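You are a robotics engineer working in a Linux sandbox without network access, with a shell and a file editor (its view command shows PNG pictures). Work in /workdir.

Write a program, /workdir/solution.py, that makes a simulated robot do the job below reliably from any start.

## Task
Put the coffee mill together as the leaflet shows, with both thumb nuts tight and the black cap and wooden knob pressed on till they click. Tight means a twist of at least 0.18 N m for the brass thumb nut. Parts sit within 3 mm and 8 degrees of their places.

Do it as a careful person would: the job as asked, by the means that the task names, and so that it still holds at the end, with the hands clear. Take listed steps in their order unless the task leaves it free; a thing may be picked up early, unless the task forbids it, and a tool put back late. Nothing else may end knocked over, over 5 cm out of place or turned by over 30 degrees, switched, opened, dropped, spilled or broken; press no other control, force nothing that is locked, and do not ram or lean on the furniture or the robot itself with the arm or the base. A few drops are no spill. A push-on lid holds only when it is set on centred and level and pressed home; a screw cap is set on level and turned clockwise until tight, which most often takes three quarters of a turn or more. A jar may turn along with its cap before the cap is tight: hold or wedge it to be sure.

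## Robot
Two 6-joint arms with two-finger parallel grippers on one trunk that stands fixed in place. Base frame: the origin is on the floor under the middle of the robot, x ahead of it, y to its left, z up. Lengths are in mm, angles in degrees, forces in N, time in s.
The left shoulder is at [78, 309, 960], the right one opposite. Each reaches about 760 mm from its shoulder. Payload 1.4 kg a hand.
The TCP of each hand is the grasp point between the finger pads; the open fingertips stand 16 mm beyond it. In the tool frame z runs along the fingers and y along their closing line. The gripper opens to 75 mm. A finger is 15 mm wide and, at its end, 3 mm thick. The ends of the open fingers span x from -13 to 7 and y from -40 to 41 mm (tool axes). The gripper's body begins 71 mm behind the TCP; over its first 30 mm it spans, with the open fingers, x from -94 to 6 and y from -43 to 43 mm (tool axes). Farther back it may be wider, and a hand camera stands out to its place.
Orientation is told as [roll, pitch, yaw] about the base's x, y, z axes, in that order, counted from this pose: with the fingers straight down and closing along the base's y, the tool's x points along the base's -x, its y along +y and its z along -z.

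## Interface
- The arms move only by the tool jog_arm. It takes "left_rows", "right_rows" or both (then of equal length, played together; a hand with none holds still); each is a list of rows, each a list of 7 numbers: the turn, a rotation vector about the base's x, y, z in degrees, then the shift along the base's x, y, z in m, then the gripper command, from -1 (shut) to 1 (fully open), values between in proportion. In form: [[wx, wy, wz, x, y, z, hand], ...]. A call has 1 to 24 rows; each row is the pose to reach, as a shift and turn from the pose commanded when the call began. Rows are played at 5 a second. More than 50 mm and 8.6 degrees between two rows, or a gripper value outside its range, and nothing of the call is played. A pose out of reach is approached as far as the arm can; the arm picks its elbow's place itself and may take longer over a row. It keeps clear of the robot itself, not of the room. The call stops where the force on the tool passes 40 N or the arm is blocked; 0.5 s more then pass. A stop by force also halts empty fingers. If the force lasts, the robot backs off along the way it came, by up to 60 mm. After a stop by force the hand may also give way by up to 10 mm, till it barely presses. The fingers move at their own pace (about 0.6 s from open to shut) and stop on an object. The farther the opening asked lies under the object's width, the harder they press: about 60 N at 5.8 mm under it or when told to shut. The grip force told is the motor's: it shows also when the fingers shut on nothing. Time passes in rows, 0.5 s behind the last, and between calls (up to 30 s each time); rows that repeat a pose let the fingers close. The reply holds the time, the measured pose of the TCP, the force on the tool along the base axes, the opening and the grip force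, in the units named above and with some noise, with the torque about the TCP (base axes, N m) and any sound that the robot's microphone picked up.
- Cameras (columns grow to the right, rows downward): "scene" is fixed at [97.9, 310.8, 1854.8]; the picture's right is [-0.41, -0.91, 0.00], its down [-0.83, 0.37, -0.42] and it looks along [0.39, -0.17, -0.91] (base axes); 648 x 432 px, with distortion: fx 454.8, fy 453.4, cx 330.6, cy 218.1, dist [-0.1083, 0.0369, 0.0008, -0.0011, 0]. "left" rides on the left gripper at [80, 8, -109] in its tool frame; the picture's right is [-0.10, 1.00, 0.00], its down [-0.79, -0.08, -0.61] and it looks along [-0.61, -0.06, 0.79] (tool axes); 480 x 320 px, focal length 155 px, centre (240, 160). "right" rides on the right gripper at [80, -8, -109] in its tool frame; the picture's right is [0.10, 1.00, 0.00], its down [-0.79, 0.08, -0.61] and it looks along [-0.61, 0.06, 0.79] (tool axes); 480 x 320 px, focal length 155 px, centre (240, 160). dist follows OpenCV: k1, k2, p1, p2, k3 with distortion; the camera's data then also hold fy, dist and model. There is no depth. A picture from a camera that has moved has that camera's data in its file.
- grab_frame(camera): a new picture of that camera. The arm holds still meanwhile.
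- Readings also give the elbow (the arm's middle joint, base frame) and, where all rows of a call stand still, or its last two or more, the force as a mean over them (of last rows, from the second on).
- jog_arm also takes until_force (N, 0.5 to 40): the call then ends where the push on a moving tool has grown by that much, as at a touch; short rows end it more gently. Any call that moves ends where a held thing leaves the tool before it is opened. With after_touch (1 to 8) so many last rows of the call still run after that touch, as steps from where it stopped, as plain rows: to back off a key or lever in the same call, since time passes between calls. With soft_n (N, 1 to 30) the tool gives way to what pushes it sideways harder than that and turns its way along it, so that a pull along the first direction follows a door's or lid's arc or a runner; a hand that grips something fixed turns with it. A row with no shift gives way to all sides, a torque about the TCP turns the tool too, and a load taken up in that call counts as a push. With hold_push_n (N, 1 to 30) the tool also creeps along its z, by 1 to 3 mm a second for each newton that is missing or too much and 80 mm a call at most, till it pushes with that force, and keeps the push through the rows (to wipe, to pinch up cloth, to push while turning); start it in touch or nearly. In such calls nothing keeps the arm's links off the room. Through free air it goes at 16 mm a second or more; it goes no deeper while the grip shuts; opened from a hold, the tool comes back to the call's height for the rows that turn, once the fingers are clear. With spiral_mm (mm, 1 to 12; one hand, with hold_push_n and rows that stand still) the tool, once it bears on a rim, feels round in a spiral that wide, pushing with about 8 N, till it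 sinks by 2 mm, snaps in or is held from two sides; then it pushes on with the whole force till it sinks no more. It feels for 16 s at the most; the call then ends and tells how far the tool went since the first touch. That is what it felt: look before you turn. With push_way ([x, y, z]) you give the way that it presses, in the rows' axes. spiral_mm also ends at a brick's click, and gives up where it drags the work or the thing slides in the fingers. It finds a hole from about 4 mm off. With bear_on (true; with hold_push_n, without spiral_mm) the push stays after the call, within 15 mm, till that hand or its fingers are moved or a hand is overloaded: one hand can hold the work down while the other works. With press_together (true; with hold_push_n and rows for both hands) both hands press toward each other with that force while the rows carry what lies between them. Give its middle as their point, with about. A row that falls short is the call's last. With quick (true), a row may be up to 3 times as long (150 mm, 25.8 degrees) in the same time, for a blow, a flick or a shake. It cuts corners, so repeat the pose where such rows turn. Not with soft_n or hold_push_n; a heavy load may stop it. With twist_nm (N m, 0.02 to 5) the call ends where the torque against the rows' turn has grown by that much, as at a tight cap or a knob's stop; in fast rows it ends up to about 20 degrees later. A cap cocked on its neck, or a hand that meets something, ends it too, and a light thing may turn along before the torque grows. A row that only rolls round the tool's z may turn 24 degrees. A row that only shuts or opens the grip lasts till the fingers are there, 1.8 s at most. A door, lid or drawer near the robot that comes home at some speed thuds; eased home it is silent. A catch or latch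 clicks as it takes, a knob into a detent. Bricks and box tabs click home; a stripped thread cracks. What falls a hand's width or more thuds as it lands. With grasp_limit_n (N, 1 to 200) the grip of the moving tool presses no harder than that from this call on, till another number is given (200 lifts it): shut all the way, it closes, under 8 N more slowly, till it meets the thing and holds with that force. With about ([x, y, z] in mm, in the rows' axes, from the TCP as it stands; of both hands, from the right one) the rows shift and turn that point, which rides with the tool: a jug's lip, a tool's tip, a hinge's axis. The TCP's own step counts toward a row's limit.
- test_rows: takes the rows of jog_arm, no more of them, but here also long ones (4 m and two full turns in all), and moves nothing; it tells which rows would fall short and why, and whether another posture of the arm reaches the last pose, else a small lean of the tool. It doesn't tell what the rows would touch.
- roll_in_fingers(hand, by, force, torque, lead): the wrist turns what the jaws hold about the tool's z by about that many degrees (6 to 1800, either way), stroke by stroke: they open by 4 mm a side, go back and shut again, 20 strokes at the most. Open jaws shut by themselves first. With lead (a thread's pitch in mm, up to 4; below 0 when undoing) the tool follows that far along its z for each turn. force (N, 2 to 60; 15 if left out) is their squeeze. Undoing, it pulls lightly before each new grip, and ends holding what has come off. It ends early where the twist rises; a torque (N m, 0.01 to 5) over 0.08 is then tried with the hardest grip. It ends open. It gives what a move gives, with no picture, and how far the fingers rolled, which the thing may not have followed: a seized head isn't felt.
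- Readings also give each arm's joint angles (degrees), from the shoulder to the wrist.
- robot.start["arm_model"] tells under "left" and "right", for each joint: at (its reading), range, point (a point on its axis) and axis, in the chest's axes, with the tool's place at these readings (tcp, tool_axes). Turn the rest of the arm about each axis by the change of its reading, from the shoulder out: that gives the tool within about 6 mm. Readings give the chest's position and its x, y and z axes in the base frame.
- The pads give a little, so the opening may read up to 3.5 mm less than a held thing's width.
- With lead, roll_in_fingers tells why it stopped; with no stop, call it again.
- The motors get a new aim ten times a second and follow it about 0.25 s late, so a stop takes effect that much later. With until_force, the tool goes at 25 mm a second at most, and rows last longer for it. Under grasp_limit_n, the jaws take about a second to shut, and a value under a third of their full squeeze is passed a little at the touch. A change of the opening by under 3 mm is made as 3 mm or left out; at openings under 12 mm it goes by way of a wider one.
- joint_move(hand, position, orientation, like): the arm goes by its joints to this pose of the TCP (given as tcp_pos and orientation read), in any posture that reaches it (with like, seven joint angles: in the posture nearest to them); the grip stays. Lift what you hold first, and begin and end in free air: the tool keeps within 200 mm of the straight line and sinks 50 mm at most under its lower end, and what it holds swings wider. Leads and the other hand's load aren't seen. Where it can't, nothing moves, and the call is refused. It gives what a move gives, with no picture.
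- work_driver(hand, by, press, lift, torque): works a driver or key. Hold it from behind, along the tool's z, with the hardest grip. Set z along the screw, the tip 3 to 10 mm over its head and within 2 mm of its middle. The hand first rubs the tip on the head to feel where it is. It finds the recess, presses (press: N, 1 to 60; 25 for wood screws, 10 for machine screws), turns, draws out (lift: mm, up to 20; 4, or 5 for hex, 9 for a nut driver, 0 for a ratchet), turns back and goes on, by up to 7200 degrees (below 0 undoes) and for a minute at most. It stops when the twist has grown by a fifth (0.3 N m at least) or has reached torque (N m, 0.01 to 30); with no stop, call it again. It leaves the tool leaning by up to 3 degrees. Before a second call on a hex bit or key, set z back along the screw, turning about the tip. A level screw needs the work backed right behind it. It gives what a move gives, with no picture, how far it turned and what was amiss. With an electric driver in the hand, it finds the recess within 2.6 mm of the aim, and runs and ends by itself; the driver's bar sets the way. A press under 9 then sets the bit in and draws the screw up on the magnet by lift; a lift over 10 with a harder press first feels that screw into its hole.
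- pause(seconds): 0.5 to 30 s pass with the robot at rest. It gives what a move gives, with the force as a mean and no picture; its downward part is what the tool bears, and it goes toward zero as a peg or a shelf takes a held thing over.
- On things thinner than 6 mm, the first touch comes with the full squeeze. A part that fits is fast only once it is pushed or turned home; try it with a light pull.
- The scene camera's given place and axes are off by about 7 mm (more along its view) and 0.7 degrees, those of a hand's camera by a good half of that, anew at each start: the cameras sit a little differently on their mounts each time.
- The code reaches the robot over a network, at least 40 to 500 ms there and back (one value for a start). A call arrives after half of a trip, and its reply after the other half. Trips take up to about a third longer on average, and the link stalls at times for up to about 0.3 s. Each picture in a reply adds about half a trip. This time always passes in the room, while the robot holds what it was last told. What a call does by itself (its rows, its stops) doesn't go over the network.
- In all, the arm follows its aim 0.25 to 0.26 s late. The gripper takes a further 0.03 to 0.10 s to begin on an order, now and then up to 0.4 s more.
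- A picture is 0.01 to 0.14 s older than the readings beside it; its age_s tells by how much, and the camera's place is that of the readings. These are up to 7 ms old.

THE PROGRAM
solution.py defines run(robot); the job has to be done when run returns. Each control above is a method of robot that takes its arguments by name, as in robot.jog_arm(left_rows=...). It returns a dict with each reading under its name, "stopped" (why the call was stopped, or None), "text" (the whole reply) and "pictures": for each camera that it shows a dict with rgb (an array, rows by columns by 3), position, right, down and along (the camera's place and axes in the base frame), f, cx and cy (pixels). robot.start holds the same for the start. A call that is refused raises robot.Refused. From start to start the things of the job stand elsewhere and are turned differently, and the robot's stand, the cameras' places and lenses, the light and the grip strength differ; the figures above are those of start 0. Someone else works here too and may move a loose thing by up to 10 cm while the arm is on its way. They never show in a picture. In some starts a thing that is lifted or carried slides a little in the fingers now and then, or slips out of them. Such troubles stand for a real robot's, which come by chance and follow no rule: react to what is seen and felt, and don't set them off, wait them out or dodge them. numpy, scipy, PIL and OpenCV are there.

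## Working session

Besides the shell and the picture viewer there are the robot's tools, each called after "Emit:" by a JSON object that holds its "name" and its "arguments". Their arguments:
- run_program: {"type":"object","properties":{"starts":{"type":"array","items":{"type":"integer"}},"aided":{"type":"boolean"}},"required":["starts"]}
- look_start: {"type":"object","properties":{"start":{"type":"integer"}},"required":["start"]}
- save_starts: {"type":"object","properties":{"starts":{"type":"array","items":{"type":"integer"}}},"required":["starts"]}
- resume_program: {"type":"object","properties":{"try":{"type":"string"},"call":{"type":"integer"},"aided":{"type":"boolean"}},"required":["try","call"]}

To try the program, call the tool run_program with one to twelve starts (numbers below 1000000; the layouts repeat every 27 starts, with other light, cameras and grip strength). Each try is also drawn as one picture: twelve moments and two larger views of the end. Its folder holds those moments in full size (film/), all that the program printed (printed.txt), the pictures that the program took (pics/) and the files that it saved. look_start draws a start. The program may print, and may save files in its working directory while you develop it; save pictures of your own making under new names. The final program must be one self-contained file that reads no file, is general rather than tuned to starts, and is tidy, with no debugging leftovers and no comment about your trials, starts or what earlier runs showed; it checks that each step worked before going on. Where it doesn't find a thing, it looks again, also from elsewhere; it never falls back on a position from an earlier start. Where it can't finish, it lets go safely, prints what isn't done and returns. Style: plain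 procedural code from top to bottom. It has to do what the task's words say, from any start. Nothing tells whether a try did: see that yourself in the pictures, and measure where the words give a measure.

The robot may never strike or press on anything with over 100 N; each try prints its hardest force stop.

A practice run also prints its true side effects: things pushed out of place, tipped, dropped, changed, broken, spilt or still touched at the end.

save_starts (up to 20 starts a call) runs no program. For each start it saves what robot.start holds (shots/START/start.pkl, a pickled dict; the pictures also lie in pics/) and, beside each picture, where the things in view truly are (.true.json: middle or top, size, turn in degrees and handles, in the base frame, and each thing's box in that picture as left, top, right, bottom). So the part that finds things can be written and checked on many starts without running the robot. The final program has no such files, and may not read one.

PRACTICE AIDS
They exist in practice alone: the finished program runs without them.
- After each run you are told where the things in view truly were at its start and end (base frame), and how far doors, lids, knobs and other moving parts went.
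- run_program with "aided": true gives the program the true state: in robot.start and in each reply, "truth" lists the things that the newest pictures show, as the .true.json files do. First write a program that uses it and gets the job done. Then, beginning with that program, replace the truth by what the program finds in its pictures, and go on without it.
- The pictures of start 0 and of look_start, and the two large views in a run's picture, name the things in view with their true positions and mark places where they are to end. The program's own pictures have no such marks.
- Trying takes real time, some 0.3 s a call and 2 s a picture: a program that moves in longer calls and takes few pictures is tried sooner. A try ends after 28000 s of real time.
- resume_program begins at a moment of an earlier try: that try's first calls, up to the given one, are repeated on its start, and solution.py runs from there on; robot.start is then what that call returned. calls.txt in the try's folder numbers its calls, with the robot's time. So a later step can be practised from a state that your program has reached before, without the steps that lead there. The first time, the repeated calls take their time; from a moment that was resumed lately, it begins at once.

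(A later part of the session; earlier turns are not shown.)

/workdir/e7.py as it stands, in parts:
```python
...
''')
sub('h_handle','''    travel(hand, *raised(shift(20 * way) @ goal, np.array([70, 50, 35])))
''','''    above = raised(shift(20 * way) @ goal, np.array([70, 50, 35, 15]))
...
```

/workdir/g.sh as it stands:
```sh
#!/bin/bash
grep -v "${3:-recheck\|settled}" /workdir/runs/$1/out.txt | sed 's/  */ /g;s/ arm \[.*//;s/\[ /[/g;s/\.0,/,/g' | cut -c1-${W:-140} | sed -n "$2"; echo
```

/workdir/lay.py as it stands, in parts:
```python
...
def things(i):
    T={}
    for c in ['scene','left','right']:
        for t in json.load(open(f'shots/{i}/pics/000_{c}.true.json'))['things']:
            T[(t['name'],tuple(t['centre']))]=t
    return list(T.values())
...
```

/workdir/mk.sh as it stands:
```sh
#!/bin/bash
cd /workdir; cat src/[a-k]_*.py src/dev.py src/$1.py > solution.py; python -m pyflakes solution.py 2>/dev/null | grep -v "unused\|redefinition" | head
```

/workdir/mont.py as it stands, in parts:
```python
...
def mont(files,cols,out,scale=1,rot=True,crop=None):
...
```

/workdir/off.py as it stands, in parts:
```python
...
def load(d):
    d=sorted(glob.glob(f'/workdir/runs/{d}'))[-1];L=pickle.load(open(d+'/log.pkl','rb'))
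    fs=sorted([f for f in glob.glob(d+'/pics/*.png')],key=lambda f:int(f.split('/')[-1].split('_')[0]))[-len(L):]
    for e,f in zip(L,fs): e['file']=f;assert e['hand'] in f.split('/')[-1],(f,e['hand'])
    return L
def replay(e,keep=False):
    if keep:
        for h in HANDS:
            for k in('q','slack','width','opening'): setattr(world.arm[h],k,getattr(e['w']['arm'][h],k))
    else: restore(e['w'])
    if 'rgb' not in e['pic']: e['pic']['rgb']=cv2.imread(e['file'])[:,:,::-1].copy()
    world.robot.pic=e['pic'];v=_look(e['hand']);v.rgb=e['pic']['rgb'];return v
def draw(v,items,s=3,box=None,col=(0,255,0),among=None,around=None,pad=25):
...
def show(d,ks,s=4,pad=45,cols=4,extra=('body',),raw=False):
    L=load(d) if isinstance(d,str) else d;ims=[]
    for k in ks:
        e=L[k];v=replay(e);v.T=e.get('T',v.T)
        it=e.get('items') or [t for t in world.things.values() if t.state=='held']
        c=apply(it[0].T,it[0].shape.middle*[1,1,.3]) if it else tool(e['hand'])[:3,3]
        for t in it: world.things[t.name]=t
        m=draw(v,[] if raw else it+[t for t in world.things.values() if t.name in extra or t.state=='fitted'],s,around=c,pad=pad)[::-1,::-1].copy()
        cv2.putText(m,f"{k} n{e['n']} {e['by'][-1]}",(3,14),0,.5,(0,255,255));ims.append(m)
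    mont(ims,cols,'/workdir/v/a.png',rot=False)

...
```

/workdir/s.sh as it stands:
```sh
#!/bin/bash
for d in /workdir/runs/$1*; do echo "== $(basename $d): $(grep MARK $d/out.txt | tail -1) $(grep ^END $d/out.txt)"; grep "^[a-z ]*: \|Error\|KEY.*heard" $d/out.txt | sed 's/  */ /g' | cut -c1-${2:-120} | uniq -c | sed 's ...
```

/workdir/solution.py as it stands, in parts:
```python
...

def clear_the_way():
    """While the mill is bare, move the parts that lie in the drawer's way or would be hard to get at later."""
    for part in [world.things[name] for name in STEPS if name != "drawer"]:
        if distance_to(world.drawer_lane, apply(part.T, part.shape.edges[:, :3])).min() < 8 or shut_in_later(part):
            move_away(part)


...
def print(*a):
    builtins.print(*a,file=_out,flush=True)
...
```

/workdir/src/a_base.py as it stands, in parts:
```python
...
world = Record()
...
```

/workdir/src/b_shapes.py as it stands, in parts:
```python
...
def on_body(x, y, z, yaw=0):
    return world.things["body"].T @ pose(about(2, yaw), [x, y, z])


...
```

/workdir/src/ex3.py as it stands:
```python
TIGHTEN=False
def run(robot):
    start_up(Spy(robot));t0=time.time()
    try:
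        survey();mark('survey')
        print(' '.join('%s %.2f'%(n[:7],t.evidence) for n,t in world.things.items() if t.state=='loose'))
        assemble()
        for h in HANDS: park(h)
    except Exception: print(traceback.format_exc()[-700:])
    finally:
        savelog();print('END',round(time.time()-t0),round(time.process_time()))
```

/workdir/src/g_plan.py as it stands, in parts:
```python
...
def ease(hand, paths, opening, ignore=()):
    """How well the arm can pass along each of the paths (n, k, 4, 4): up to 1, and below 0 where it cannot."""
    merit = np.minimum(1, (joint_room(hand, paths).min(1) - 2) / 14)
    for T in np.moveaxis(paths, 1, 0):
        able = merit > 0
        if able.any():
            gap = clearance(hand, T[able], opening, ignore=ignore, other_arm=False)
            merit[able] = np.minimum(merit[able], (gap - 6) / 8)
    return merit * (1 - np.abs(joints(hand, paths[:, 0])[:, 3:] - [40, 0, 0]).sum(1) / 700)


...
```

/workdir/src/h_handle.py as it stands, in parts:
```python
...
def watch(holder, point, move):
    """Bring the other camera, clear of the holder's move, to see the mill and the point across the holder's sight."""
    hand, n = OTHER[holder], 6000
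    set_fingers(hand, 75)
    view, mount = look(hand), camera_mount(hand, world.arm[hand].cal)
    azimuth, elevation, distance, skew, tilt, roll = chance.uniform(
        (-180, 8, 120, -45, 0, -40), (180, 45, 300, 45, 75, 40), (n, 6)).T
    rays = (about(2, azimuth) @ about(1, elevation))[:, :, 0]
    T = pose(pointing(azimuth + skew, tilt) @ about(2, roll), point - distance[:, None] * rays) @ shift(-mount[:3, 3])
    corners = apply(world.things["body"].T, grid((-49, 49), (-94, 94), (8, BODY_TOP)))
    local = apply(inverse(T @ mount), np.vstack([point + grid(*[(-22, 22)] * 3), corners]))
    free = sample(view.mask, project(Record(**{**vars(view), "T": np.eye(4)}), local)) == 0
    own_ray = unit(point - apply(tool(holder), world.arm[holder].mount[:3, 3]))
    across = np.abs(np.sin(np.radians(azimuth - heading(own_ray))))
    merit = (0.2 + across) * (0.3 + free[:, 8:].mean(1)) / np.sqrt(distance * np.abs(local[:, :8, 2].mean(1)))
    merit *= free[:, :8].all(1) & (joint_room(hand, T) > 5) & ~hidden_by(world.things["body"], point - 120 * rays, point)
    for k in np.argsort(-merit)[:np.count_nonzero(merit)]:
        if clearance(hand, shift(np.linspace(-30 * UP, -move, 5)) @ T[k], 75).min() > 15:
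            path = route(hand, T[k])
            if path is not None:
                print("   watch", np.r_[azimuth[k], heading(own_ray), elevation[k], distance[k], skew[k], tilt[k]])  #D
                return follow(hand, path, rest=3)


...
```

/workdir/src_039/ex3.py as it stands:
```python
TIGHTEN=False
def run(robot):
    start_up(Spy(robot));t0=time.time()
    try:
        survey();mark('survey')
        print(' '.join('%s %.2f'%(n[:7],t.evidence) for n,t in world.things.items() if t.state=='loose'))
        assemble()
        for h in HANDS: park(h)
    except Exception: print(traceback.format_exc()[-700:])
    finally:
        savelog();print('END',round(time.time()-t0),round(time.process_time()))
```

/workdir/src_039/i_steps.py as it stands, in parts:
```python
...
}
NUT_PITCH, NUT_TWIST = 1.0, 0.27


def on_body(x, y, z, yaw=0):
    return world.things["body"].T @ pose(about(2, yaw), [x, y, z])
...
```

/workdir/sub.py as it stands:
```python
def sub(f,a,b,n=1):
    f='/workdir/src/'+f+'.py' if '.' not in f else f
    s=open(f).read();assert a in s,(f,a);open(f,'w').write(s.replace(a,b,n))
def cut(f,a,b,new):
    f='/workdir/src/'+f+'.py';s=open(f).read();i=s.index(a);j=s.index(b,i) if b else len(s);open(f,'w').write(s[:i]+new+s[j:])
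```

```bash
cd /workdir && cat > e9.py <<'EOF'
from sub import *
sub('g_plan','.sum(1) / 700)','.sum(1) / 400)')
sub('h_handle','(180, 45, 300, 45, 75, 40)','(180, 45, 360, 45, 75, 40)')
sub('h_handle','OTHER[holder], 6000','OTHER[holder], 8000')
EOF
python e9.py
export OMP_NUM_THREADS=1 OPENBLAS_NUM_THREADS=1; (python kinsim.py 1 3 8 > v/k0.txt 2>&1 & python kinsim.py 15 10 20 > v/k1.txt 2>&1; wait); cat v/k0.txt v/k1.txt | grep -v "False 0.2\|away " | cut -c1-110 | uniq -c | head -50; ./mk.sh ex3; grep MARK runs/039_start12/out.txt | tail -4; grep ^END runs/039_start12/out.txt
```

```text
      1 == 1 ok 29s
      1      !! ring ['pick', 'pick', 'glide'] room 15 gap 1.9
      1    path left 0.39803096979124675 [-59.29 55.8 95.7 -61.5 49.29 -90. ]
      1 == 3 ok 15s
      1    plan drawer left False 0.04 0.16 0.89 w 10 [-26. 46. 86. 26. 17. 36.]
      1      !! stroke 10
      1    path right 0.096453344006733 [ 22.65 50.44 108.25 -68.69 67.35 -90. ]
      1 == 8 ok 7s
      1      !! stroke 10
      1    plan crank right False 0.17 0.96 0.88 w 23 [-11. 53. 82. 43. -15. 97.]
      1 == 15 ok 11s
      1    plan drawer right False 0.19 0.94 0.83 w 10 [ 2. 55. 68. 52. 19. 72.]
      1 == 10 ok 12s
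      1      !! crank ['set_on', 'travel', 'travel'] room -0 gap 31.5
      1    path left 0.3860918658472282 [-56.09 57.39 92.08 -59.47 56.09 -90. ]
      1 == 20 ok 10s
      1    plan drawer right True 0.27 0.27 0.82 w 10 [ 29. 69. 51. 13. -12. -11.]
MARK dial 761
MARK crank 831
MARK cap 901
MARK knob 976
END 1884 65
```

```bash
cd /workdir && sed -i 's/TIGHTEN=False/TIGHTEN=True/' src/ex3.py && ./mk.sh ex3 && rm -rf src_043 && cp -r src src_043; df -h /workdir | tail -1
```

```text
/dev/vda        252G  3.8G   78G   5% /
```

Emit:
{"name": "run_program", "arguments": {"starts": [28,29,30,32,40,35,37,15,17,25], "aided": true}}

```text
start 28: the program ran to its end; ended at 724 s after 527 calls; force stops 0; side effects: mill nut1 is still touched; picture: runs/043_start28/film.png
truly, at the start (base frame, mm): grounds drawer middle [552.0, -314.0, 761.0], turned -30.0 degrees; ring burr middle [588.0, 70.0, 749.0], turned -45.0 degrees; burr spindle middle [501.0, 229.0, 806.0], turned 134.0 degrees; bean hopper middle [437.0, -231.0, 763.0], turned -94.0 degrees; brass bush middle [498.0, 415.0, 749.0], turned -103.0 degrees; hopper lid middle [386.0, 195.0, 752.0], turned -54.0 degrees; grind dial middle [320.0, 39.0, 749.0], turned 33.0 degrees; mill crank middle [334.0, -196.0, 755.0], turned 42.0 degrees; brass thumb nut middle [279.0, -286.0, 749.0], turned 92.0 degrees; brass thumb nut middle [294.0, -79.0, 749.0], turned 150.0 degrees; black spindle cap middle [447.0, 338.0, 750.0], turned 144.0 degrees; wooden crank knob middle [451.0, -389.0, 754.0], turned 12.0 degrees; leaflet middle [610.0, 339.0, 888.0], turned -94.0 degrees
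truly, at the end (base frame, mm): grounds drawer middle [481.0, 1.0, 771.0], turned -94.0 degrees; burr spindle middle [497.0, 1.0, 866.0], turned 108.0 degrees; bean hopper middle [496.0, 0.0, 841.0], turned -94.0 degrees; brass bush middle [498.0, 415.0, 749.0], turned -103.0 degrees; hopper lid middle [386.0, 195.0, 752.0], turned -54.0 degrees; grind dial middle [343.0, 293.0, 749.0], turned 87.0 degrees; mill crank middle [334.0, -196.0, 755.0], turned 42.0 degrees; brass thumb nut middle [279.0, -286.0, 749.0], turned 92.0 degrees; brass thumb nut middle [501.0, 74.0, 838.0], turned 169.0 degrees; black spindle cap middle [447.0, 338.0, 750.0], turned 144.0 degrees; wooden crank knob middle [451.0, -389.0, 754.0], turned 12.0 degrees; leaflet middle [610.0, 339.0, 888.0], turned -94.0 degrees

start 29: the program ran to its end; ended at 230 s after 99 calls; force stops 0; side effects: none; picture: runs/043_start29/film.png
truly, at the start (base frame, mm): grounds drawer middle [501.0, -382.0, 761.0], turned -102.0 degrees; ring burr middle [586.0, 5.0, 749.0], turned 74.0 degrees; burr spindle middle [351.0, 116.0, 806.0], turned 74.0 degrees; bean hopper middle [460.0, -222.0, 763.0], turned 48.0 degrees; brass bush middle [479.0, 320.0, 749.0], turned -90.0 degrees; hopper lid middle [355.0, 246.0, 752.0], turned -95.0 degrees; grind dial middle [338.0, 384.0, 749.0], turned -24.0 degrees; mill crank middle [304.0, -148.0, 755.0], turned -104.0 degrees; brass thumb nut middle [584.0, -240.0, 749.0], turned -168.0 degrees; brass thumb nut middle [340.0, -430.0, 749.0], turned -22.0 degrees; black spindle cap middle [427.0, 456.0, 750.0], turned 25.0 degrees; wooden crank knob middle [607.0, -101.0, 754.0], turned -84.0 degrees; leaflet middle [591.0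, 380.0, 888.0], turned -92.0 degrees
truly, at the end (base frame, mm): grounds drawer middle [501.0, -382.0, 761.0], turned -102.0 degrees; ring burr middle [387.0, -157.0, 749.0], turned 17.0 degrees; burr spindle middle [351.0, 116.0, 806.0], turned 74.0 degrees; bean hopper middle [460.0, -222.0, 763.0], turned 48.0 degrees; brass bush middle [479.0, 320.0, 749.0], turned -90.0 degrees; hopper lid middle [355.0, 246.0, 752.0], turned -95.0 degrees; grind dial middle [338.0, 384.0, 749.0], turned -24.0 degrees; mill crank middle [304.0, -148.0, 755.0], turned -104.0 degrees; brass thumb nut middle [584.0, -240.0, 749.0], turned -168.0 degrees; black spindle cap middle [427.0, 456.0, 750.0], turned 25.0 degrees; wooden crank knob middle [607.0, -101.0, 754.0], turned -84.0 degrees; leaflet middle [591.0, 380.0, 888.0], turned -92.0 degrees

start 30: the program ran to its end; ended at 1731 s after 1325 calls; force stops 0; side effects: mill drawer is still touched; picture: runs/043_start30/film.png
truly, at the start (base frame, mm): grounds drawer middle [519.0, 76.0, 761.0], turned -167.0 degrees; ring burr middle [273.0, 335.0, 749.0], turned 158.0 degrees; burr spindle middle [325.0, 457.0, 806.0], turned 97.0 degrees; bean hopper middle [451.0, -137.0, 763.0], turned 176.0 degrees; brass bush middle [222.0, 467.0, 749.0], turned -66.0 degrees; hopper lid middle [282.0, 58.0, 752.0], turned 137.0 degrees; grind dial middle [325.0, 558.0, 749.0], turned -1.0 degrees; mill crank middle [297.0, 201.0, 755.0], turned 62.0 degrees; brass thumb nut middle [379.0, -249.0, 749.0], turned -6.0 degrees; brass thumb nut middle [300.0, -297.0, 749.0], turned -156.0 degrees; black spindle cap middle [362.0, 337.0, 750.0], turned -158.0 degrees; wooden crank knob middle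 [442.0, -222.0, 754.0], turned -9.0 degrees; leaflet middle [479.0, 509.0, 888.0], turned -90.0 degrees
truly, at the end (base frame, mm): grounds drawer middle [309.0, 149.0, 774.0], turned -89.0 degrees; ring burr middle [273.0, 335.0, 749.0], turned 158.0 degrees; burr spindle middle [325.0, 457.0, 806.0], turned 97.0 degrees; bean hopper middle [451.0, -137.0, 763.0], turned 176.0 degrees; brass bush middle [222.0, 467.0, 749.0], turned -66.0 degrees; hopper lid middle [243.0, -7.0, 752.0], turned 137.0 degrees; grind dial middle [325.0, 558.0, 749.0], turned -1.0 degrees; mill crank middle [430.0, -29.0, 755.0], turned -10.0 degrees; brass thumb nut middle [300.0, -297.0, 749.0], turned -156.0 degrees; black spindle cap middle [362.0, 337.0, 750.0], turned -158.0 degrees; wooden crank knob middle [442.0, -222.0, 754.0], turned -9.0 degrees; leaflet middle [479.0, 509.0, 888.0], turned -90.0 degrees

start 32: the program ran to its end; ended at 1140 s after 880 calls; force stops 2, the hardest at 40 N; side effects: mill nut0 is still touched; picture: runs/043_start32/film.png
truly, at the start (base frame, mm): grounds drawer middle [374.0, -367.0, 761.0], turned -11.0 degrees; ring burr middle [449.0, 333.0, 749.0], turned -132.0 degrees; burr spindle middle [345.0, -13.0, 806.0], turned 133.0 degrees; bean hopper middle [500.0, -252.0, 763.0], turned -86.0 degrees; hopper lid middle [354.0, 142.0, 752.0], turned -82.0 degrees; grind dial middle [455.0, 219.0, 749.0], turned 84.0 degrees; mill crank middle [595.0, -155.0, 755.0], turned -93.0 degrees; brass thumb nut middle [415.0, -168.0, 749.0], turned 96.0 degrees; brass thumb nut middle [338.0, -96.0, 749.0], turned 124.0 degrees; black spindle cap middle [371.0, 445.0, 750.0], turned 97.0 degrees; wooden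 crank knob middle [297.0, -216.0, 754.0], turned 86.0 degrees
truly, at the end (base frame, mm): grounds drawer middle [492.0, 11.0, 771.0], turned -92.0 degrees; burr spindle middle [510.0, 11.0, 866.0], turned 148.0 degrees; bean hopper middle [509.0, 10.0, 841.0], turned -93.0 degrees; brass bush middle [495.0, 440.0, 749.0], turned -174.0 degrees; hopper lid middle [354.0, 142.0, 752.0], turned -82.0 degrees; grind dial middle [455.0, 219.0, 749.0], turned 84.0 degrees; mill crank middle [595.0, -155.0, 755.0], turned -93.0 degrees; brass thumb nut middle [514.0, 85.0, 838.0], turned 98.0 degrees; brass thumb nut middle [338.0, -96.0, 749.0], turned 124.0 degrees; black spindle cap middle [371.0, 445.0, 750.0], turned 97.0 degrees; wooden crank knob middle [297.0, -216.0, 754.0], turned 86.0 degrees; leaflet middle [598.0, 359.0, 888.0], turned -96.0 degrees

start 40: the program ran to its end; ended at 437 s after 148 calls; force stops 7, the hardest at 59 N; side effects: none; picture: runs/043_start40/film.png
truly, at the start (base frame, mm): grounds drawer middle [474.0, -340.0, 761.0], turned 93.0 degrees; ring burr middle [617.0, 51.0, 749.0], turned -39.0 degrees; burr spindle middle [456.0, 306.0, 806.0], turned -135.0 degrees; bean hopper middle [493.0, -132.0, 763.0], turned -18.0 degrees; brass bush middle [610.0, 141.0, 749.0], turned 177.0 degrees; hopper lid middle [392.0, 486.0, 752.0], turned 104.0 degrees; grind dial middle [302.0, 400.0, 749.0], turned 64.0 degrees; mill crank middle [340.0, 89.0, 755.0], turned -71.0 degrees; brass thumb nut middle [582.0, -306.0, 749.0], turned -102.0 degrees; brass thumb nut middle [563.0, -249.0, 749.0], turned 83.0 degrees; black spindle cap middle [305.0, 496.0, 750.0], turned 63.0 degrees; wooden crank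 knob middle [320.0, -72.0, 754.0], turned 168.0 degrees; leaflet middle [554.0, 464.0, 888.0], turned -84.0 degrees
truly, at the end (base frame, mm): grounds drawer middle [474.0, -340.0, 761.0], turned 93.0 degrees; ring burr middle [358.0, -236.0, 749.0], turned -74.0 degrees; burr spindle middle [456.0, 306.0, 806.0], turned -135.0 degrees; bean hopper middle [488.0, -140.0, 763.0], turned -21.0 degrees; brass bush middle [610.0, 141.0, 749.0], turned 177.0 degrees; hopper lid middle [392.0, 486.0, 752.0], turned 104.0 degrees; grind dial middle [302.0, 400.0, 749.0], turned 64.0 degrees; mill crank middle [340.0, 89.0, 755.0], turned -71.0 degrees; brass thumb nut middle [582.0, -306.0, 749.0], turned -102.0 degrees; brass thumb nut middle [563.0, -249.0, 749.0], turned 83.0 degrees; black spindle cap middle [305.0, 496.0, 750.0], turned 63.0 degrees; wooden crank knob middle [320.0, -72.0, 754.0], turned 168.0 degrees; leaflet middle [554.0, 464.0, 888.0], turned -84.0 degrees

start 35: the program ran to its end; ended at 957 s after 643 calls; force stops 0; side effects: mill nut1 is still touched; picture: runs/043_start35/film.png
truly, at the start (base frame, mm): grounds drawer middle [618.0, -213.0, 761.0], turned 97.0 degrees; ring burr middle [527.0, 169.0, 749.0], turned -17.0 degrees; burr spindle middle [543.0, 248.0, 806.0], turned 87.0 degrees; bean hopper middle [486.0, -338.0, 763.0], turned -178.0 degrees; brass bush middle [500.0, 469.0, 749.0], turned 60.0 degrees; hopper lid middle [420.0, 219.0, 752.0], turned 44.0 degrees; grind dial middle [452.0, 392.0, 749.0], turned -1.0 degrees; mill crank middle [560.0, -465.0, 755.0], turned -3.0 degrees; brass thumb nut middle [493.0, -141.0, 749.0], turned -137.0 degrees; brass thumb nut middle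 [475.0, -197.0, 749.0], turned -128.0 degrees; black spindle cap middle [527.0, 390.0, 750.0], turned -180.0 degrees; wooden crank knob middle [430.0, -96.0, 754.0], turned -35.0 degrees; leaflet middle [694.0, 367.0, 888.0], turned -97.0 degrees
truly, at the end (base frame, mm): grounds drawer middle [586.0, 18.0, 771.0], turned -94.0 degrees; ring burr middle [605.0, 17.0, 809.0], turned -30.0 degrees; burr spindle middle [605.0, 17.0, 866.0], turned 68.0 degrees; bean hopper middle [604.0, 17.0, 841.0], turned -95.0 degrees; brass bush middle [500.0, 469.0, 749.0], turned 60.0 degrees; hopper lid middle [420.0, 219.0, 752.0], turned 44.0 degrees; grind dial middle [452.0, 392.0, 749.0], turned -1.0 degrees; mill crank middle [560.0, -465.0, 755.0], turned -3.0 degrees; brass thumb nut middle [493.0, -141.0, 749.0], turned -137.0 degrees; brass thumb nut middle [612.0, 90.0, 838.0], turned -120.0 degrees; black spindle cap middle [527.0, 390.0, 750.0], turned -180.0 degrees; wooden crank knob middle [430.0, -96.0, 754.0], turned -35.0 degrees; leaflet middle [694.0, 367.0, 888.0], turned -97.0 degrees

start 37: the program ran to its end; ended at 1116 s after 914 calls; force stops 0; side effects: mill nut0 is still touched; picture: runs/043_start37/film.png
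truly, at the start (base frame, mm): grounds drawer middle [547.0, -147.0, 761.0], turned 68.0 degrees; ring burr middle [469.0, 206.0, 749.0], turned -77.0 degrees; burr spindle middle [314.0, 370.0, 806.0], turned 140.0 degrees; bean hopper middle [343.0, 97.0, 763.0], turned -93.0 degrees; brass bush middle [474.0, 288.0, 749.0], turned -104.0 degrees; hopper lid middle [397.0, 466.0, 752.0], turned -177.0 degrees; grind dial middle [331.0, 275.0, 749.0], turned -169.0 degrees; mill crank middle [388.0, -277.0, 755.0], turned 0.0 degrees; brass thumb nut middle [367.0, -68.0, 749.0], turned -93.0 degrees; brass thumb nut middle [594.0, -411.0, 749.0], turned 31.0 degrees; black spindle cap middle [414.0, 313.0, 750.0], turned -134.0 degrees; wooden crank knob middle [363.0, -410.0, 754.0], turned -60.0 degrees
truly, at the end (base frame, mm): grounds drawer middle [487.0, 25.0, 771.0], turned -90.0 degrees; burr spindle middle [502.0, 26.0, 866.0], turned 90.0 degrees; bean hopper middle [502.0, 26.0, 841.0], turned -90.0 degrees; brass bush middle [474.0, 288.0, 749.0], turned -104.0 degrees; hopper lid middle [397.0, 466.0, 752.0], turned -177.0 degrees; grind dial middle [331.0, 275.0, 749.0], turned -169.0 degrees; mill crank middle [388.0, -277.0, 755.0], turned 0.0 degrees; brass thumb nut middle [503.0, 100.0, 838.0], turned -108.0 degrees; brass thumb nut middle [594.0, -411.0, 749.0], turned 31.0 degrees; black spindle cap middle [414.0, 313.0, 750.0], turned -134.0 degrees; wooden crank knob middle [363.0, -410.0, 754.0], turned -60.0 degrees; leaflet middle [575.0, 385.0, 888.0], turned -89.0 degrees

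start 15: the program ran to its end; ended at 2336 s after 1623 calls; force stops 0; side effects: mill nut0 is still touched; picture: runs/043_start15/film.png
truly, at the start (base frame, mm): grounds drawer middle [518.0, -258.0, 761.0], turned 76.0 degrees; ring burr middle [359.0, 257.0, 749.0], turned 153.0 degrees; burr spindle middle [442.0, 412.0, 806.0], turned 140.0 degrees; bean hopper middle [565.0, -69.0, 763.0], turned -16.0 degrees; brass bush middle [365.0, 588.0, 749.0], turned -126.0 degrees; hopper lid middle [334.0, 487.0, 752.0], turned -151.0 degrees; grind dial middle [434.0, 615.0, 749.0], turned 95.0 degrees; mill crank middle [363.0, 100.0, 755.0], turned 104.0 degrees; brass thumb nut middle [448.0, 40.0, 749.0], turned -91.0 degrees; brass thumb nut middle [375.0, -200.0, 749.0], turned -126.0 degrees; black spindle cap middle [356.0, 387.0, 750.0], turned -179.0 degrees; wooden crank knob middle [395.0, -110.0, 754.0], turned 152.0 degrees; leaflet middle [559.0, 562.0, 888.0], turned -84.0 degrees
truly, at the end (base frame, mm): grounds drawer middle [486.0, 208.0, 771.0], turned -83.0 degrees; ring burr middle [502.0, 210.0, 809.0], turned 132.0 degrees; burr spindle middle [502.0, 210.0, 866.0], turned 110.0 degrees; bean hopper middle [502.0, 210.0, 841.0], turned -84.0 degrees; brass bush middle [365.0, 588.0, 749.0], turned -126.0 degrees; hopper lid middle [334.0, 487.0, 752.0], turned -151.0 degrees; grind dial middle [434.0, 615.0, 749.0], turned 95.0 degrees; mill crank middle [314.0, 674.0, 755.0], turned -24.0 degrees; brass thumb nut middle [495.0, 284.0, 838.0], turned -96.0 degrees; brass thumb nut middle [375.0, -200.0, 749.0], turned -126.0 degrees; wooden crank knob middle [395.0, -110.0, 754.0], turned 152.0 degrees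; leaflet middle [559.0, 562.0, 888.0], turned -84.0 degrees

start 17: the program ran to its end; ended at 754 s after 581 calls; force stops 0; side effects: mill nut0 is still touched; picture: runs/043_start17/film.png
truly, at the start (base frame, mm): grounds drawer middle [599.0, -108.0, 761.0], turned -3.0 degrees; ring burr middle [345.0, 161.0, 749.0], turned -171.0 degrees; burr spindle middle [489.0, 572.0, 806.0], turned -66.0 degrees; bean hopper middle [498.0, -88.0, 763.0], turned -85.0 degrees; brass bush middle [494.0, 332.0, 749.0], turned 154.0 degrees; hopper lid middle [370.0, 324.0, 752.0], turned 43.0 degrees; grind dial middle [445.0, 68.0, 749.0], turned 83.0 degrees; mill crank middle [368.0, -229.0, 755.0], turned -95.0 degrees; brass thumb nut middle [381.0, 21.0, 749.0], turned -2.0 degrees; brass thumb nut middle [421.0, -260.0, 749.0], turned -39.0 degrees; black spindle cap middle [409.0, 540.0, 750.0], turned 149.0 degrees; wooden crank knob middle [551.0, -256.0, 754.0], turned -137.0 degrees; leaflet middle [607.0, 491.0, 888.0], turned -89.0 degrees
truly, at the end (base frame, mm): grounds drawer middle [513.0, 145.0, 771.0], turned -91.0 degrees; burr spindle middle [529.0, 145.0, 866.0], turned -115.0 degrees; bean hopper middle [528.0, 145.0, 841.0], turned -92.0 degrees; brass bush middle [494.0, 332.0, 749.0], turned 154.0 degrees; hopper lid middle [370.0, 324.0, 752.0], turned 43.0 degrees; grind dial middle [445.0, 68.0, 749.0], turned 83.0 degrees; mill crank middle [368.0, -229.0, 755.0], turned -95.0 degrees; brass thumb nut middle [532.0, 219.0, 838.0], turned 0.0 degrees; brass thumb nut middle [421.0, -260.0, 749.0], turned -39.0 degrees; black spindle cap middle [409.0, 540.0, 750.0], turned 149.0 degrees; wooden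 crank knob middle [551.0, -256.0, 754.0], turned -137.0 degrees; leaflet middle [607.0, 491.0, 888.0], turned -89.0 degrees

start 25: the program ran to its end; ended at 1070 s after 695 calls; force stops 0; side effects: mill nut0 is still touched; picture: runs/043_start25/film.png
truly, at the start (base frame, mm): grounds drawer middle [592.0, -240.0, 761.0], turned -175.0 degrees; ring burr middle [297.0, 332.0, 749.0], turned 78.0 degrees; burr spindle middle [406.0, 490.0, 806.0], turned 71.0 degrees; bean hopper middle [531.0, -77.0, 763.0], turned 106.0 degrees; brass bush middle [382.0, 306.0, 749.0], turned 101.0 degrees; hopper lid middle [340.0, 175.0, 752.0], turned 97.0 degrees; grind dial middle [248.0, 533.0, 749.0], turned 15.0 degrees; mill crank middle [349.0, -35.0, 755.0], turned -129.0 degrees; brass thumb nut middle [344.0, -153.0, 749.0], turned -77.0 degrees; brass thumb nut middle [449.0, -285.0, 749.0], turned 143.0 degrees; black spindle cap middle [381.0, 397.0, 750.0], turned 43.0 degrees; wooden crank knob middle [403.0, -117.0, 754.0], turned 174.0 degrees
truly, at the end (base frame, mm): grounds drawer middle [484.0, 168.0, 771.0], turned -85.0 degrees; burr spindle middle [499.0, 170.0, 866.0], turned 17.0 degrees; bean hopper middle [499.0, 169.0, 841.0], turned 94.0 degrees; hopper lid middle [293.0, 633.0, 752.0], turned 178.0 degrees; grind dial middle [248.0, 533.0, 749.0], turned 15.0 degrees; mill crank middle [349.0, -35.0, 755.0], turned -129.0 degrees; brass thumb nut middle [494.0, 243.0, 838.0], turned -66.0 degrees; brass thumb nut middle [449.0, -285.0, 749.0], turned 143.0 degrees; black spindle cap middle [381.0, 397.0, 750.0], turned 43.0 degrees; wooden crank knob middle [403.0, -117.0, 754.0], turned 174.0 degrees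; leaflet middle [536.0, 536.0, 888.0], turned -86.0 degrees
```

```bash
cd /workdir && sed -i 's/\^\[a-z \]\*: /^Trouble: /' s.sh && ./s.sh 043
```

```text
== 043_start15: MARK hopper 1567 END 1889 79
 7 Trouble: the drawer does not go in
 1 Trouble: the hopper sticks
 1 NameError: name 'NUT_PITCH' is not defined
== 043_start17: MARK hopper 526 END 597 47
 1 NameError: name 'NUT_PITCH' is not defined
== 043_start25: MARK hopper 635 END 823 49
 1 Trouble: the drawer does not go in
 1 NameError: name 'NUT_PITCH' is not defined
== 043_start28: MARK hopper 469 END 637 62
 1 NameError: name 'NUT_PITCH' is not defined
== 043_start29: MARK survey 58 END 242 52
 1 Trouble: the right arm was stopped: stopped in row 9 (right hand): the arm was blocked; the commanded pose is now the me
 7 Trouble: the knob or its place cannot be reached
== 043_start30: MARK clear 86 END 1484 85
 8 Trouble: the drawer does not go in
== 043_start32: MARK hopper 826 END 977 81
 1 Trouble: the left arm was stopped: stopped in row 4 (left hand): the force on the tool passed its limit at 40 N (the rea
 1 Trouble: the left arm was stopped: stopped in row 17 (left hand): the force on the tool passed its limit at 40 N (the re
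 1 Trouble: the left arm was stopped: stopped in row 8 (left hand): the held thing left the tool; the commanded pose is now
 1 NameError: name 'NUT_PITCH' is not defined
== 043_start35: MARK hopper 560 END 730 51
 2 Trouble: the drawer is not home
 1 Trouble: the right arm has no clear way
 1 NameError: name 'NUT_PITCH' is not defined
== 043_start37: MARK hopper 856 END 928 58
 2 Trouble: the drawer does not go in
 1 NameError: name 'NUT_PITCH' is not defined
== 043_start40: MARK survey 61 END 389 121
 1 Trouble: the right arm was stopped: stopped in row 21 (right hand): the force on the tool passed its limit at 40 N (the 
 1 Trouble: the right arm was stopped: stopped in row 10 (right hand): the force on the tool passed its limit at 40 N (the 
 1 Trouble: the left arm was stopped: stopped in row 2 (left hand): the arm was blocked (forearm on something outside); the
 1 Trouble: the right arm was stopped: stopped in row 20 (right hand): the force on the tool passed its limit at 59 N (the 
 1 Trouble: the right arm was stopped: stopped in row 5 (right hand): the force on the tool passed its limit at 44 N (the r
 2 Trouble: the right arm was stopped: stopped in row 5 (right hand): the force on the tool passed its limit at 40 N (the r
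 1 Trouble: the left arm was stopped: stopped in row 19 (left hand): the force on the tool passed its limit at 40 N (the re
```

```bash
cd /workdir && cat > chk.py <<'EOF'
import symtable,builtins,sys,re
src=open(sys.argv[1]).read();top=symtable.symtable(src,'s','exec')
defined={s.get_name() for s in top.get_symbols() if s.is_assigned() or s.is_imported()};used=set()
def walk(t):
    for s in t.get_symbols():
        if s.is_referenced() and (s.is_global() or t is top): used.add(s.get_name())
    for c in t.get_children(): walk(c)
walk(top)
print('undefined',used-defined-set(dir(builtins)),'unused',defined-used-{'run','said','begin','true'},'lines',src.count('\n'))
EOF
sed -i 's/python -m pyflakes.*/python chk.py solution.py/' mk.sh; python - <<'EOF'
from sub import *
sub('i_steps','def clear_the_way','NUT_PITCH, NUT_TWIST = 1.0, 0.27\n\n\ndef clear_the_way')
EOF
./mk.sh ex3; ./g.sh 043_start30 '/plan drawer/,/TROUBLE/p' | head -62 | cut -c1-100
```

```text
undefined set() unused {'hexagon', 'STUD_TOP'} lines 2141
 plan drawer left False 0.05 0.22 0.89 w 10 [-28. 47. 84. 26. 17. 35.]
 width 10.0 52.8
 in hand 0.53 0.53 202 [-1.04 -0.6 -0.59 -0.5 0.47 0.71]
 in hand 0.63 0.63 249 [-0.23 0.34 0.23 -0.07 0.13 0.04]
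 down [0.18 0.09 0.03 -1.33 1.2 0.73]
 plan drawer left True 0.80 0.98 0.89 w 10 [50. 34. 107. 39. 0. -82.]
 width 10.0 52.5
 in hand 0.53 0.53 270 [0.26 0.08 0.38 -1.61 -0.18 -0.7 ]
 watch [76.25 -48.8 22.67 305.38 -19.41 59.11]
 in hand 0.55 0.55 462 [-0.15 0.08 -0.16 -0.09 0.39 0.08]
 line 131 [-0.5 0.2 0.15 -5.97 -0.52 -29.95]
 in hand 0.58 0.58 400 [-0.01 0.04 0.07 -0.17 -0.04 0.42]
 line 135 [-0.07 -0.32 -0.11 1.19 0.44 0.54]
 line 135 [-0.07 -0.32 -0.11 7.19 0.32 -1.96]
 in hand 0.58 0.58 375 [0.1 -0. -0.02 -0.06 0.01 0.15]
 line 141 [0.99 -0.4 0.25 0.59 -0.14 -0.49]
 line 141 [0.99 -0.4 0.25 6.59 -0.26 -0.99]
 in hand 0.57 0.57 400 [0.13 -0.01 -0. 0.06 -0.12 -0.04]
 line 153 [1.89 -0.32 0.88 1.16 0.36 -0.68]
 in hand 0.58 0.58 377 [0.1 -0.03 -0.01 -0.09 -0.02 0.17]
 line 165 [1.93 -0.43 0.8 1.25 0.28 -0.45]
 in hand 0.58 0.58 379 [-0.03 0.07 -0. 0.07 -0.04 0.02]
 line 177 [1.68 -0.22 0.84 0.62 -0.46 -0.82]
 line 177 [1.68 -0.22 0.84 6.62 -0.58 -1.32]
 in hand 0.56 0.56 383 [0.17 0.04 0.08 -0.01 -0.18 0.1 ]
 line 189 [2.42 -0.33 0.61 2.92 -1.43 -0.53]
 in hand 0.54 0.54 388 [0.14 0.03 0.05 0.09 -0.13 -0.04]
 line 201 [2.57 -0.4 0.89 2.35 -0.49 -0.43]
 in hand 0.56 0.56 388 [-0.03 -0.02 -0.07 0.03 -0.06 -0.05]
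 line 213 [2.64 -0.34 0.85 2.16 -0.29 -0.58]
 in hand 0.55 0.55 388 [0.09 -0.05 -0.01 -0.09 -0.01 0.15]
 line 225 [2.72 -0.38 0.81 7.98 -0.16 -0.44]
 in hand 0.55 0.55 371 [0.07 0.08 0.13 0.11 -0.02 -0.11]
 line 237 [2.84 -0.58 0.9 5.9 -2.8 -0.12]
 in hand 0.55 0.55 373 [-0.15 0.05 -0.06 0.15 -0.01 -0.23]
 line 249 [2.9 -0.35 0.58 5.77 -2.9 -0.45]
 in hand 0.53 0.53 375 [-0.04 0. -0. 0.1 -0.01 -0.17]
 line 261 [2.93 -0.36 0.73 5.85 -2.67 -0.53]
 in hand 0.53 0.53 372 [0.02 -0.01 0. -0.17 0.07 0.31]
 in hand 0.53 0.53 403 [-0.47 -0.21 0.01 0.08 0.26 -0.91]
 drawer [0.16 3.67 1.04 -87.15 5.7 11.89]
Trouble: the drawer does not go in
 TROUBLE at 277 ['install', 'start_drawer'] [[([326, 152, 774.0], -88, 3, 10.0)]]
 plan drawer left True 0.86 0.96 0.89 w 10 [-41. 17. 133. 29. 0. -10.]
 width 10.0 53.0
 in hand 0.59 0.59 267 [0.17 -0.09 0.25 0.03 -0.2 0.1 ]
 watch [71.45 -47.04 9.52 267.89 -29.24 51.28]
 in hand 0.62 0.62 377 [-0.3 0.23 -0.11 0.01 0.28 0.05]
 line 303 [-0.46 0.47 -0.06 -5.58 -1.16 -30.71]
 in hand 0.52 0.52 494 [-0.01 -0.04 0.21 -0.39 0.22 0.71]
 line 307 [-0.09 0.14 0.33 -0.92 0.96 0.59]
 in hand 0.51 0.51 496 [-0.13 0.02 -0.17 -0.02 0.03 0.01]
 line 310 [-0.41 0.55 -0.21 -1.87 -0.8 -0.16]
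 line 310 [-0.41 0.55 -0.21 4.13 -0.92 -2.66]
 in hand 0.52 0.52 500 [-0.02 -0.11 -0.26 -0.12 -0.07 0.09]
 line 315 [0.59 0.38 -0.16 -0.06 -0.78 -0.36]
 line 315 [0.59 0.38 -0.16 5.93 -0.91 -0.86]
 in hand 0.54 0.54 489 [-0.01 -0.05 0.08 -0.05 -0.05 0.09]
 line 327 [1.61 0.39 1.05 1.03 0.89 -0.1 ]
 line 327 [1.61 0.39 1.05 7.02 0.77 -0.6 ]
 in hand 0.53 0.53 502 [0.15 0. 0.24 0.14 -0.19 -0.33]
 line 339 [2.12 0.43 0.83 2.58 -1.74 -0.65]
```

```bash
cd /workdir && cat > t4.py <<'EOF'
from off import *
run=sys.argv[1];L=load(run);ims=[]
for n in map(int,sys.argv[2].split(',')):
    ks=[k for k,e in enumerate(L) if n-2<e['n']<=n]
    for k in ks:
        e=L[k];v=replay(e);v.T=e.get('T',v.T);it=e.get('items',[])
        for t in it: world.things[t.name]=t
        for items in ([],it+[world.things['body']]): ims.append(draw(v,items,4,around=on_body(-60,0,30)[:3,3],pad=55)[::-1,::-1].copy())
mont(ims,4,'/workdir/v/a.png',rot=False)
EOF
python t4.py 043_start30 153,261; for r in 15 37 25 17; do ./g.sh 043_start$r '/plan drawer.*True/,/TROUBLE\|MARK/p' "in hand\|recheck\|settled" | awk '/TROUBLE|MARK/{print;exit} {print}' | awk '$1!="line"||$2!=p{print} {p=$2}' | cut -c1-80; done
```

```text
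 plan drawer left True 0.84 0.93 0.83 w 10 [-34. 42. 93. 46. 0. 60.]
 width 10.0 58.8
 watch [65.17 -43.37 8.89 272.96 -28.08 56.28]
 line 151 [-0.5 -0.4 0.21 -3.65 -0.69 -31.45]
 line 155 [0.06 0.19 -0.37 0.72 -0.43 0.44]
 line 159 [0.19 1.45 -0.02 -1.91 -2.44 -0.43]
 line 163 [0.08 0.83 0.6 1.88 1.43 0.27]
 line 166 [-0.44 1.03 0.43 1.12 -0.66 -0.43]
 line 174 [0.93 1.87 0. 0.88 -0.17 -0.16]
 line 186 [1.65 1.76 0.94 2.59 0.57 -0.31]
 line 198 [1.48 2.04 0.77 1.09 -0.23 -0.99]
 line 210 [1.83 1.9 0.53 5.58 -1.37 0.12]
 line 222 [1.88 1.76 0.75 5.72 -1.11 0.29]
 line 234 [1.93 1.77 0.71 5.71 -1.15 0.33]
 drawer [0.11 3.06 0.45 -86.99 -5.22 11.76]
Trouble: the drawer does not go in
 TROUBLE at 250 ['install', 'start_drawer'] [[([404, 203, 774.0], -84, 3, 10.0)]
 plan drawer right True 0.84 0.90 0.84 w 10 [56. 56. 64. 45. -14. -43.]
 width 9.9 51.5
 watch [-56.06 58.11 24.97 230.14 31.21 42.71]
 line 118 [-0.21 -0.11 -0.09 -2.63 -1.94 -31.26]
 line 122 [0.54 0.32 0.03 -1.64 1.19 2.16]
 line 130 [0.16 0.13 0.56 -1.28 0.49 -0.28]
 line 141 [-0.53 -0.19 -0.42 1.33 0.06 0.57]
 line 153 [-1.32 0.29 -0.54 0.62 0.31 -1.16]
 line 165 [-1.63 -0.11 -0.6 2.16 -1.22 -0.76]
 line 177 [-1.29 0.06 -0.37 1.05 0.59 -0.86]
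 line 189 [-1.25 1.01 0.03 2.43 0.35 -1.22]
 line 201 [-1.38 0.99 -0.52 2.86 -0.99 -1.21]
 line 213 [-1.51 0.7 -0.47 2.45 0.24 -0.78]
 line 225 [-1.79 0.63 -0.23 5.23 2.28 -0.7 ]
 line 237 [-2. 0.56 -0.16 5.06 1.52 -0.37]
 line 249 [-1.9 0.52 -0.32 5.14 1.53 -0.17]
 drawer [-0.89 1.87 -0.03 -86.49 -3.94 10.64]
Trouble: the drawer does not go in
 TROUBLE at 265 ['install', 'start_drawer'] [[([404, 23, 773.0], -90, 2, 10.0)]]
 plan drawer right True 0.81 0.98 0.84 w 10 [10. 50. 82. 13. -0. -1.]
 width 9.9 53.0
 watch [-56.06 66.94 24.97 230.14 31.21 42.71]
 line 108 [-0.54 -0.44 0.31 -3.3 1.33 -28.06]
 line 113 [-0.48 -0.67 0.33 1.65 -0.32 -0.22]
 line 125 [-0.62 0.05 0.56 1.21 1.16 -1.68]
 line 137 [-0.8 -0.12 -0.1 2.83 0.15 -1.42]
 line 149 [-0.78 -0.04 -0.14 2.51 0.31 -1.45]
 line 161 [-0.75 -0.08 -0.19 8.57 0.65 -1.99]
 line 166 [-0.62 1.78 -0.02 -0.44 0.85 0.51]
 line 178 [-1.03 2.08 0.12 4.14 -0.22 -1.12]
 line 190 [-0.68 2.54 0.23 2.39 0.94 -1.41]
 line 202 [-1.1 2.24 -0.15 3.89 -0.63 -1.34]
 line 214 [-1.1 2.25 0.05 8.29 1.08 -1.43]
 line 226 [-1.44 1.93 -0.16 7.39 0.75 -1.49]
 line 238 [-1.68 1.78 -0.31 7.56 0.39 -1.4 ]
 line 250 [-1.8 1.56 -0.28 7.71 0.34 -1.34]
 drawer [-0.1 2.67 1.81 -86.46 -2.49 11.03]
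Trouble: the drawer does not go in
 TROUBLE at 266 ['install', 'start_drawer'] [[([401, 167, 774.0], -84, 3, 10.0)]
 plan drawer left True 0.80 0.99 0.83 w 10 [-12. 35. 105. 40. 0. 79.]
 width 10.0 54.0
 watch [40.71 -52.3 9.12 282.3 12.23 70.42]
 line 125 [-0.25 0.11 -0.19 -0.76 0.18 -30.28]
 line 129 [-0.56 0.47 0.27 -0.04 -1.28 -0.45]
 line 132 [-0.16 0.47 0.19 0.41 0.06 -0.06]
 line 138 [1.06 0.36 -0.32 0.74 -3.22 -0.69]
 line 150 [1.82 0.34 0.65 0.54 1.05 -0.08]
 line 162 [1.7 0.69 0.35 -1.3 0.21 -0.82]
 line 174 [1.79 1.11 0.09 2.39 0.41 -0.84]
 line 186 [1.2 2.96 0.51 0.02 -0.8 -0.59]
 line 198 [1.52 2.63 0.52 0.85 0.64 0.14]
 line 210 [1.2 2.78 0.58 0.45 -0.6 -0.26]
 line 222 [1.47 2.66 0.31 6.85 -0.07 0.14]
 line 234 [2.06 3.24 0.52 1.19 -0.39 -0.81]
 line 246 [1.98 2.94 0.82 1.88 0.02 -0.4 ]
 line 258 [2.05 3.23 0.65 0.99 -0.27 -0.85]
 drawer [0.49 -0.35 -0.25 -67.89 3.4 11.83]
 drawer [-0.14 -0.14 -0.18 -50.61 1.71 10.02]
 path right 0.9417400468213287 [50.71 73.38 36.04 40.28 -10.8 12.22]
 push 0.41 [0.35 -5.5 -0.99 -45.95 0.98 0.68] [([464, 146, 770.0], -92, 5, 4.0)]
 push 0.43 [0.62 -0.27 2.04 0.65 1.16 0.43] [([513, 145, 771.0], -91, 0, 10.0)]
MARK drawer 288
```

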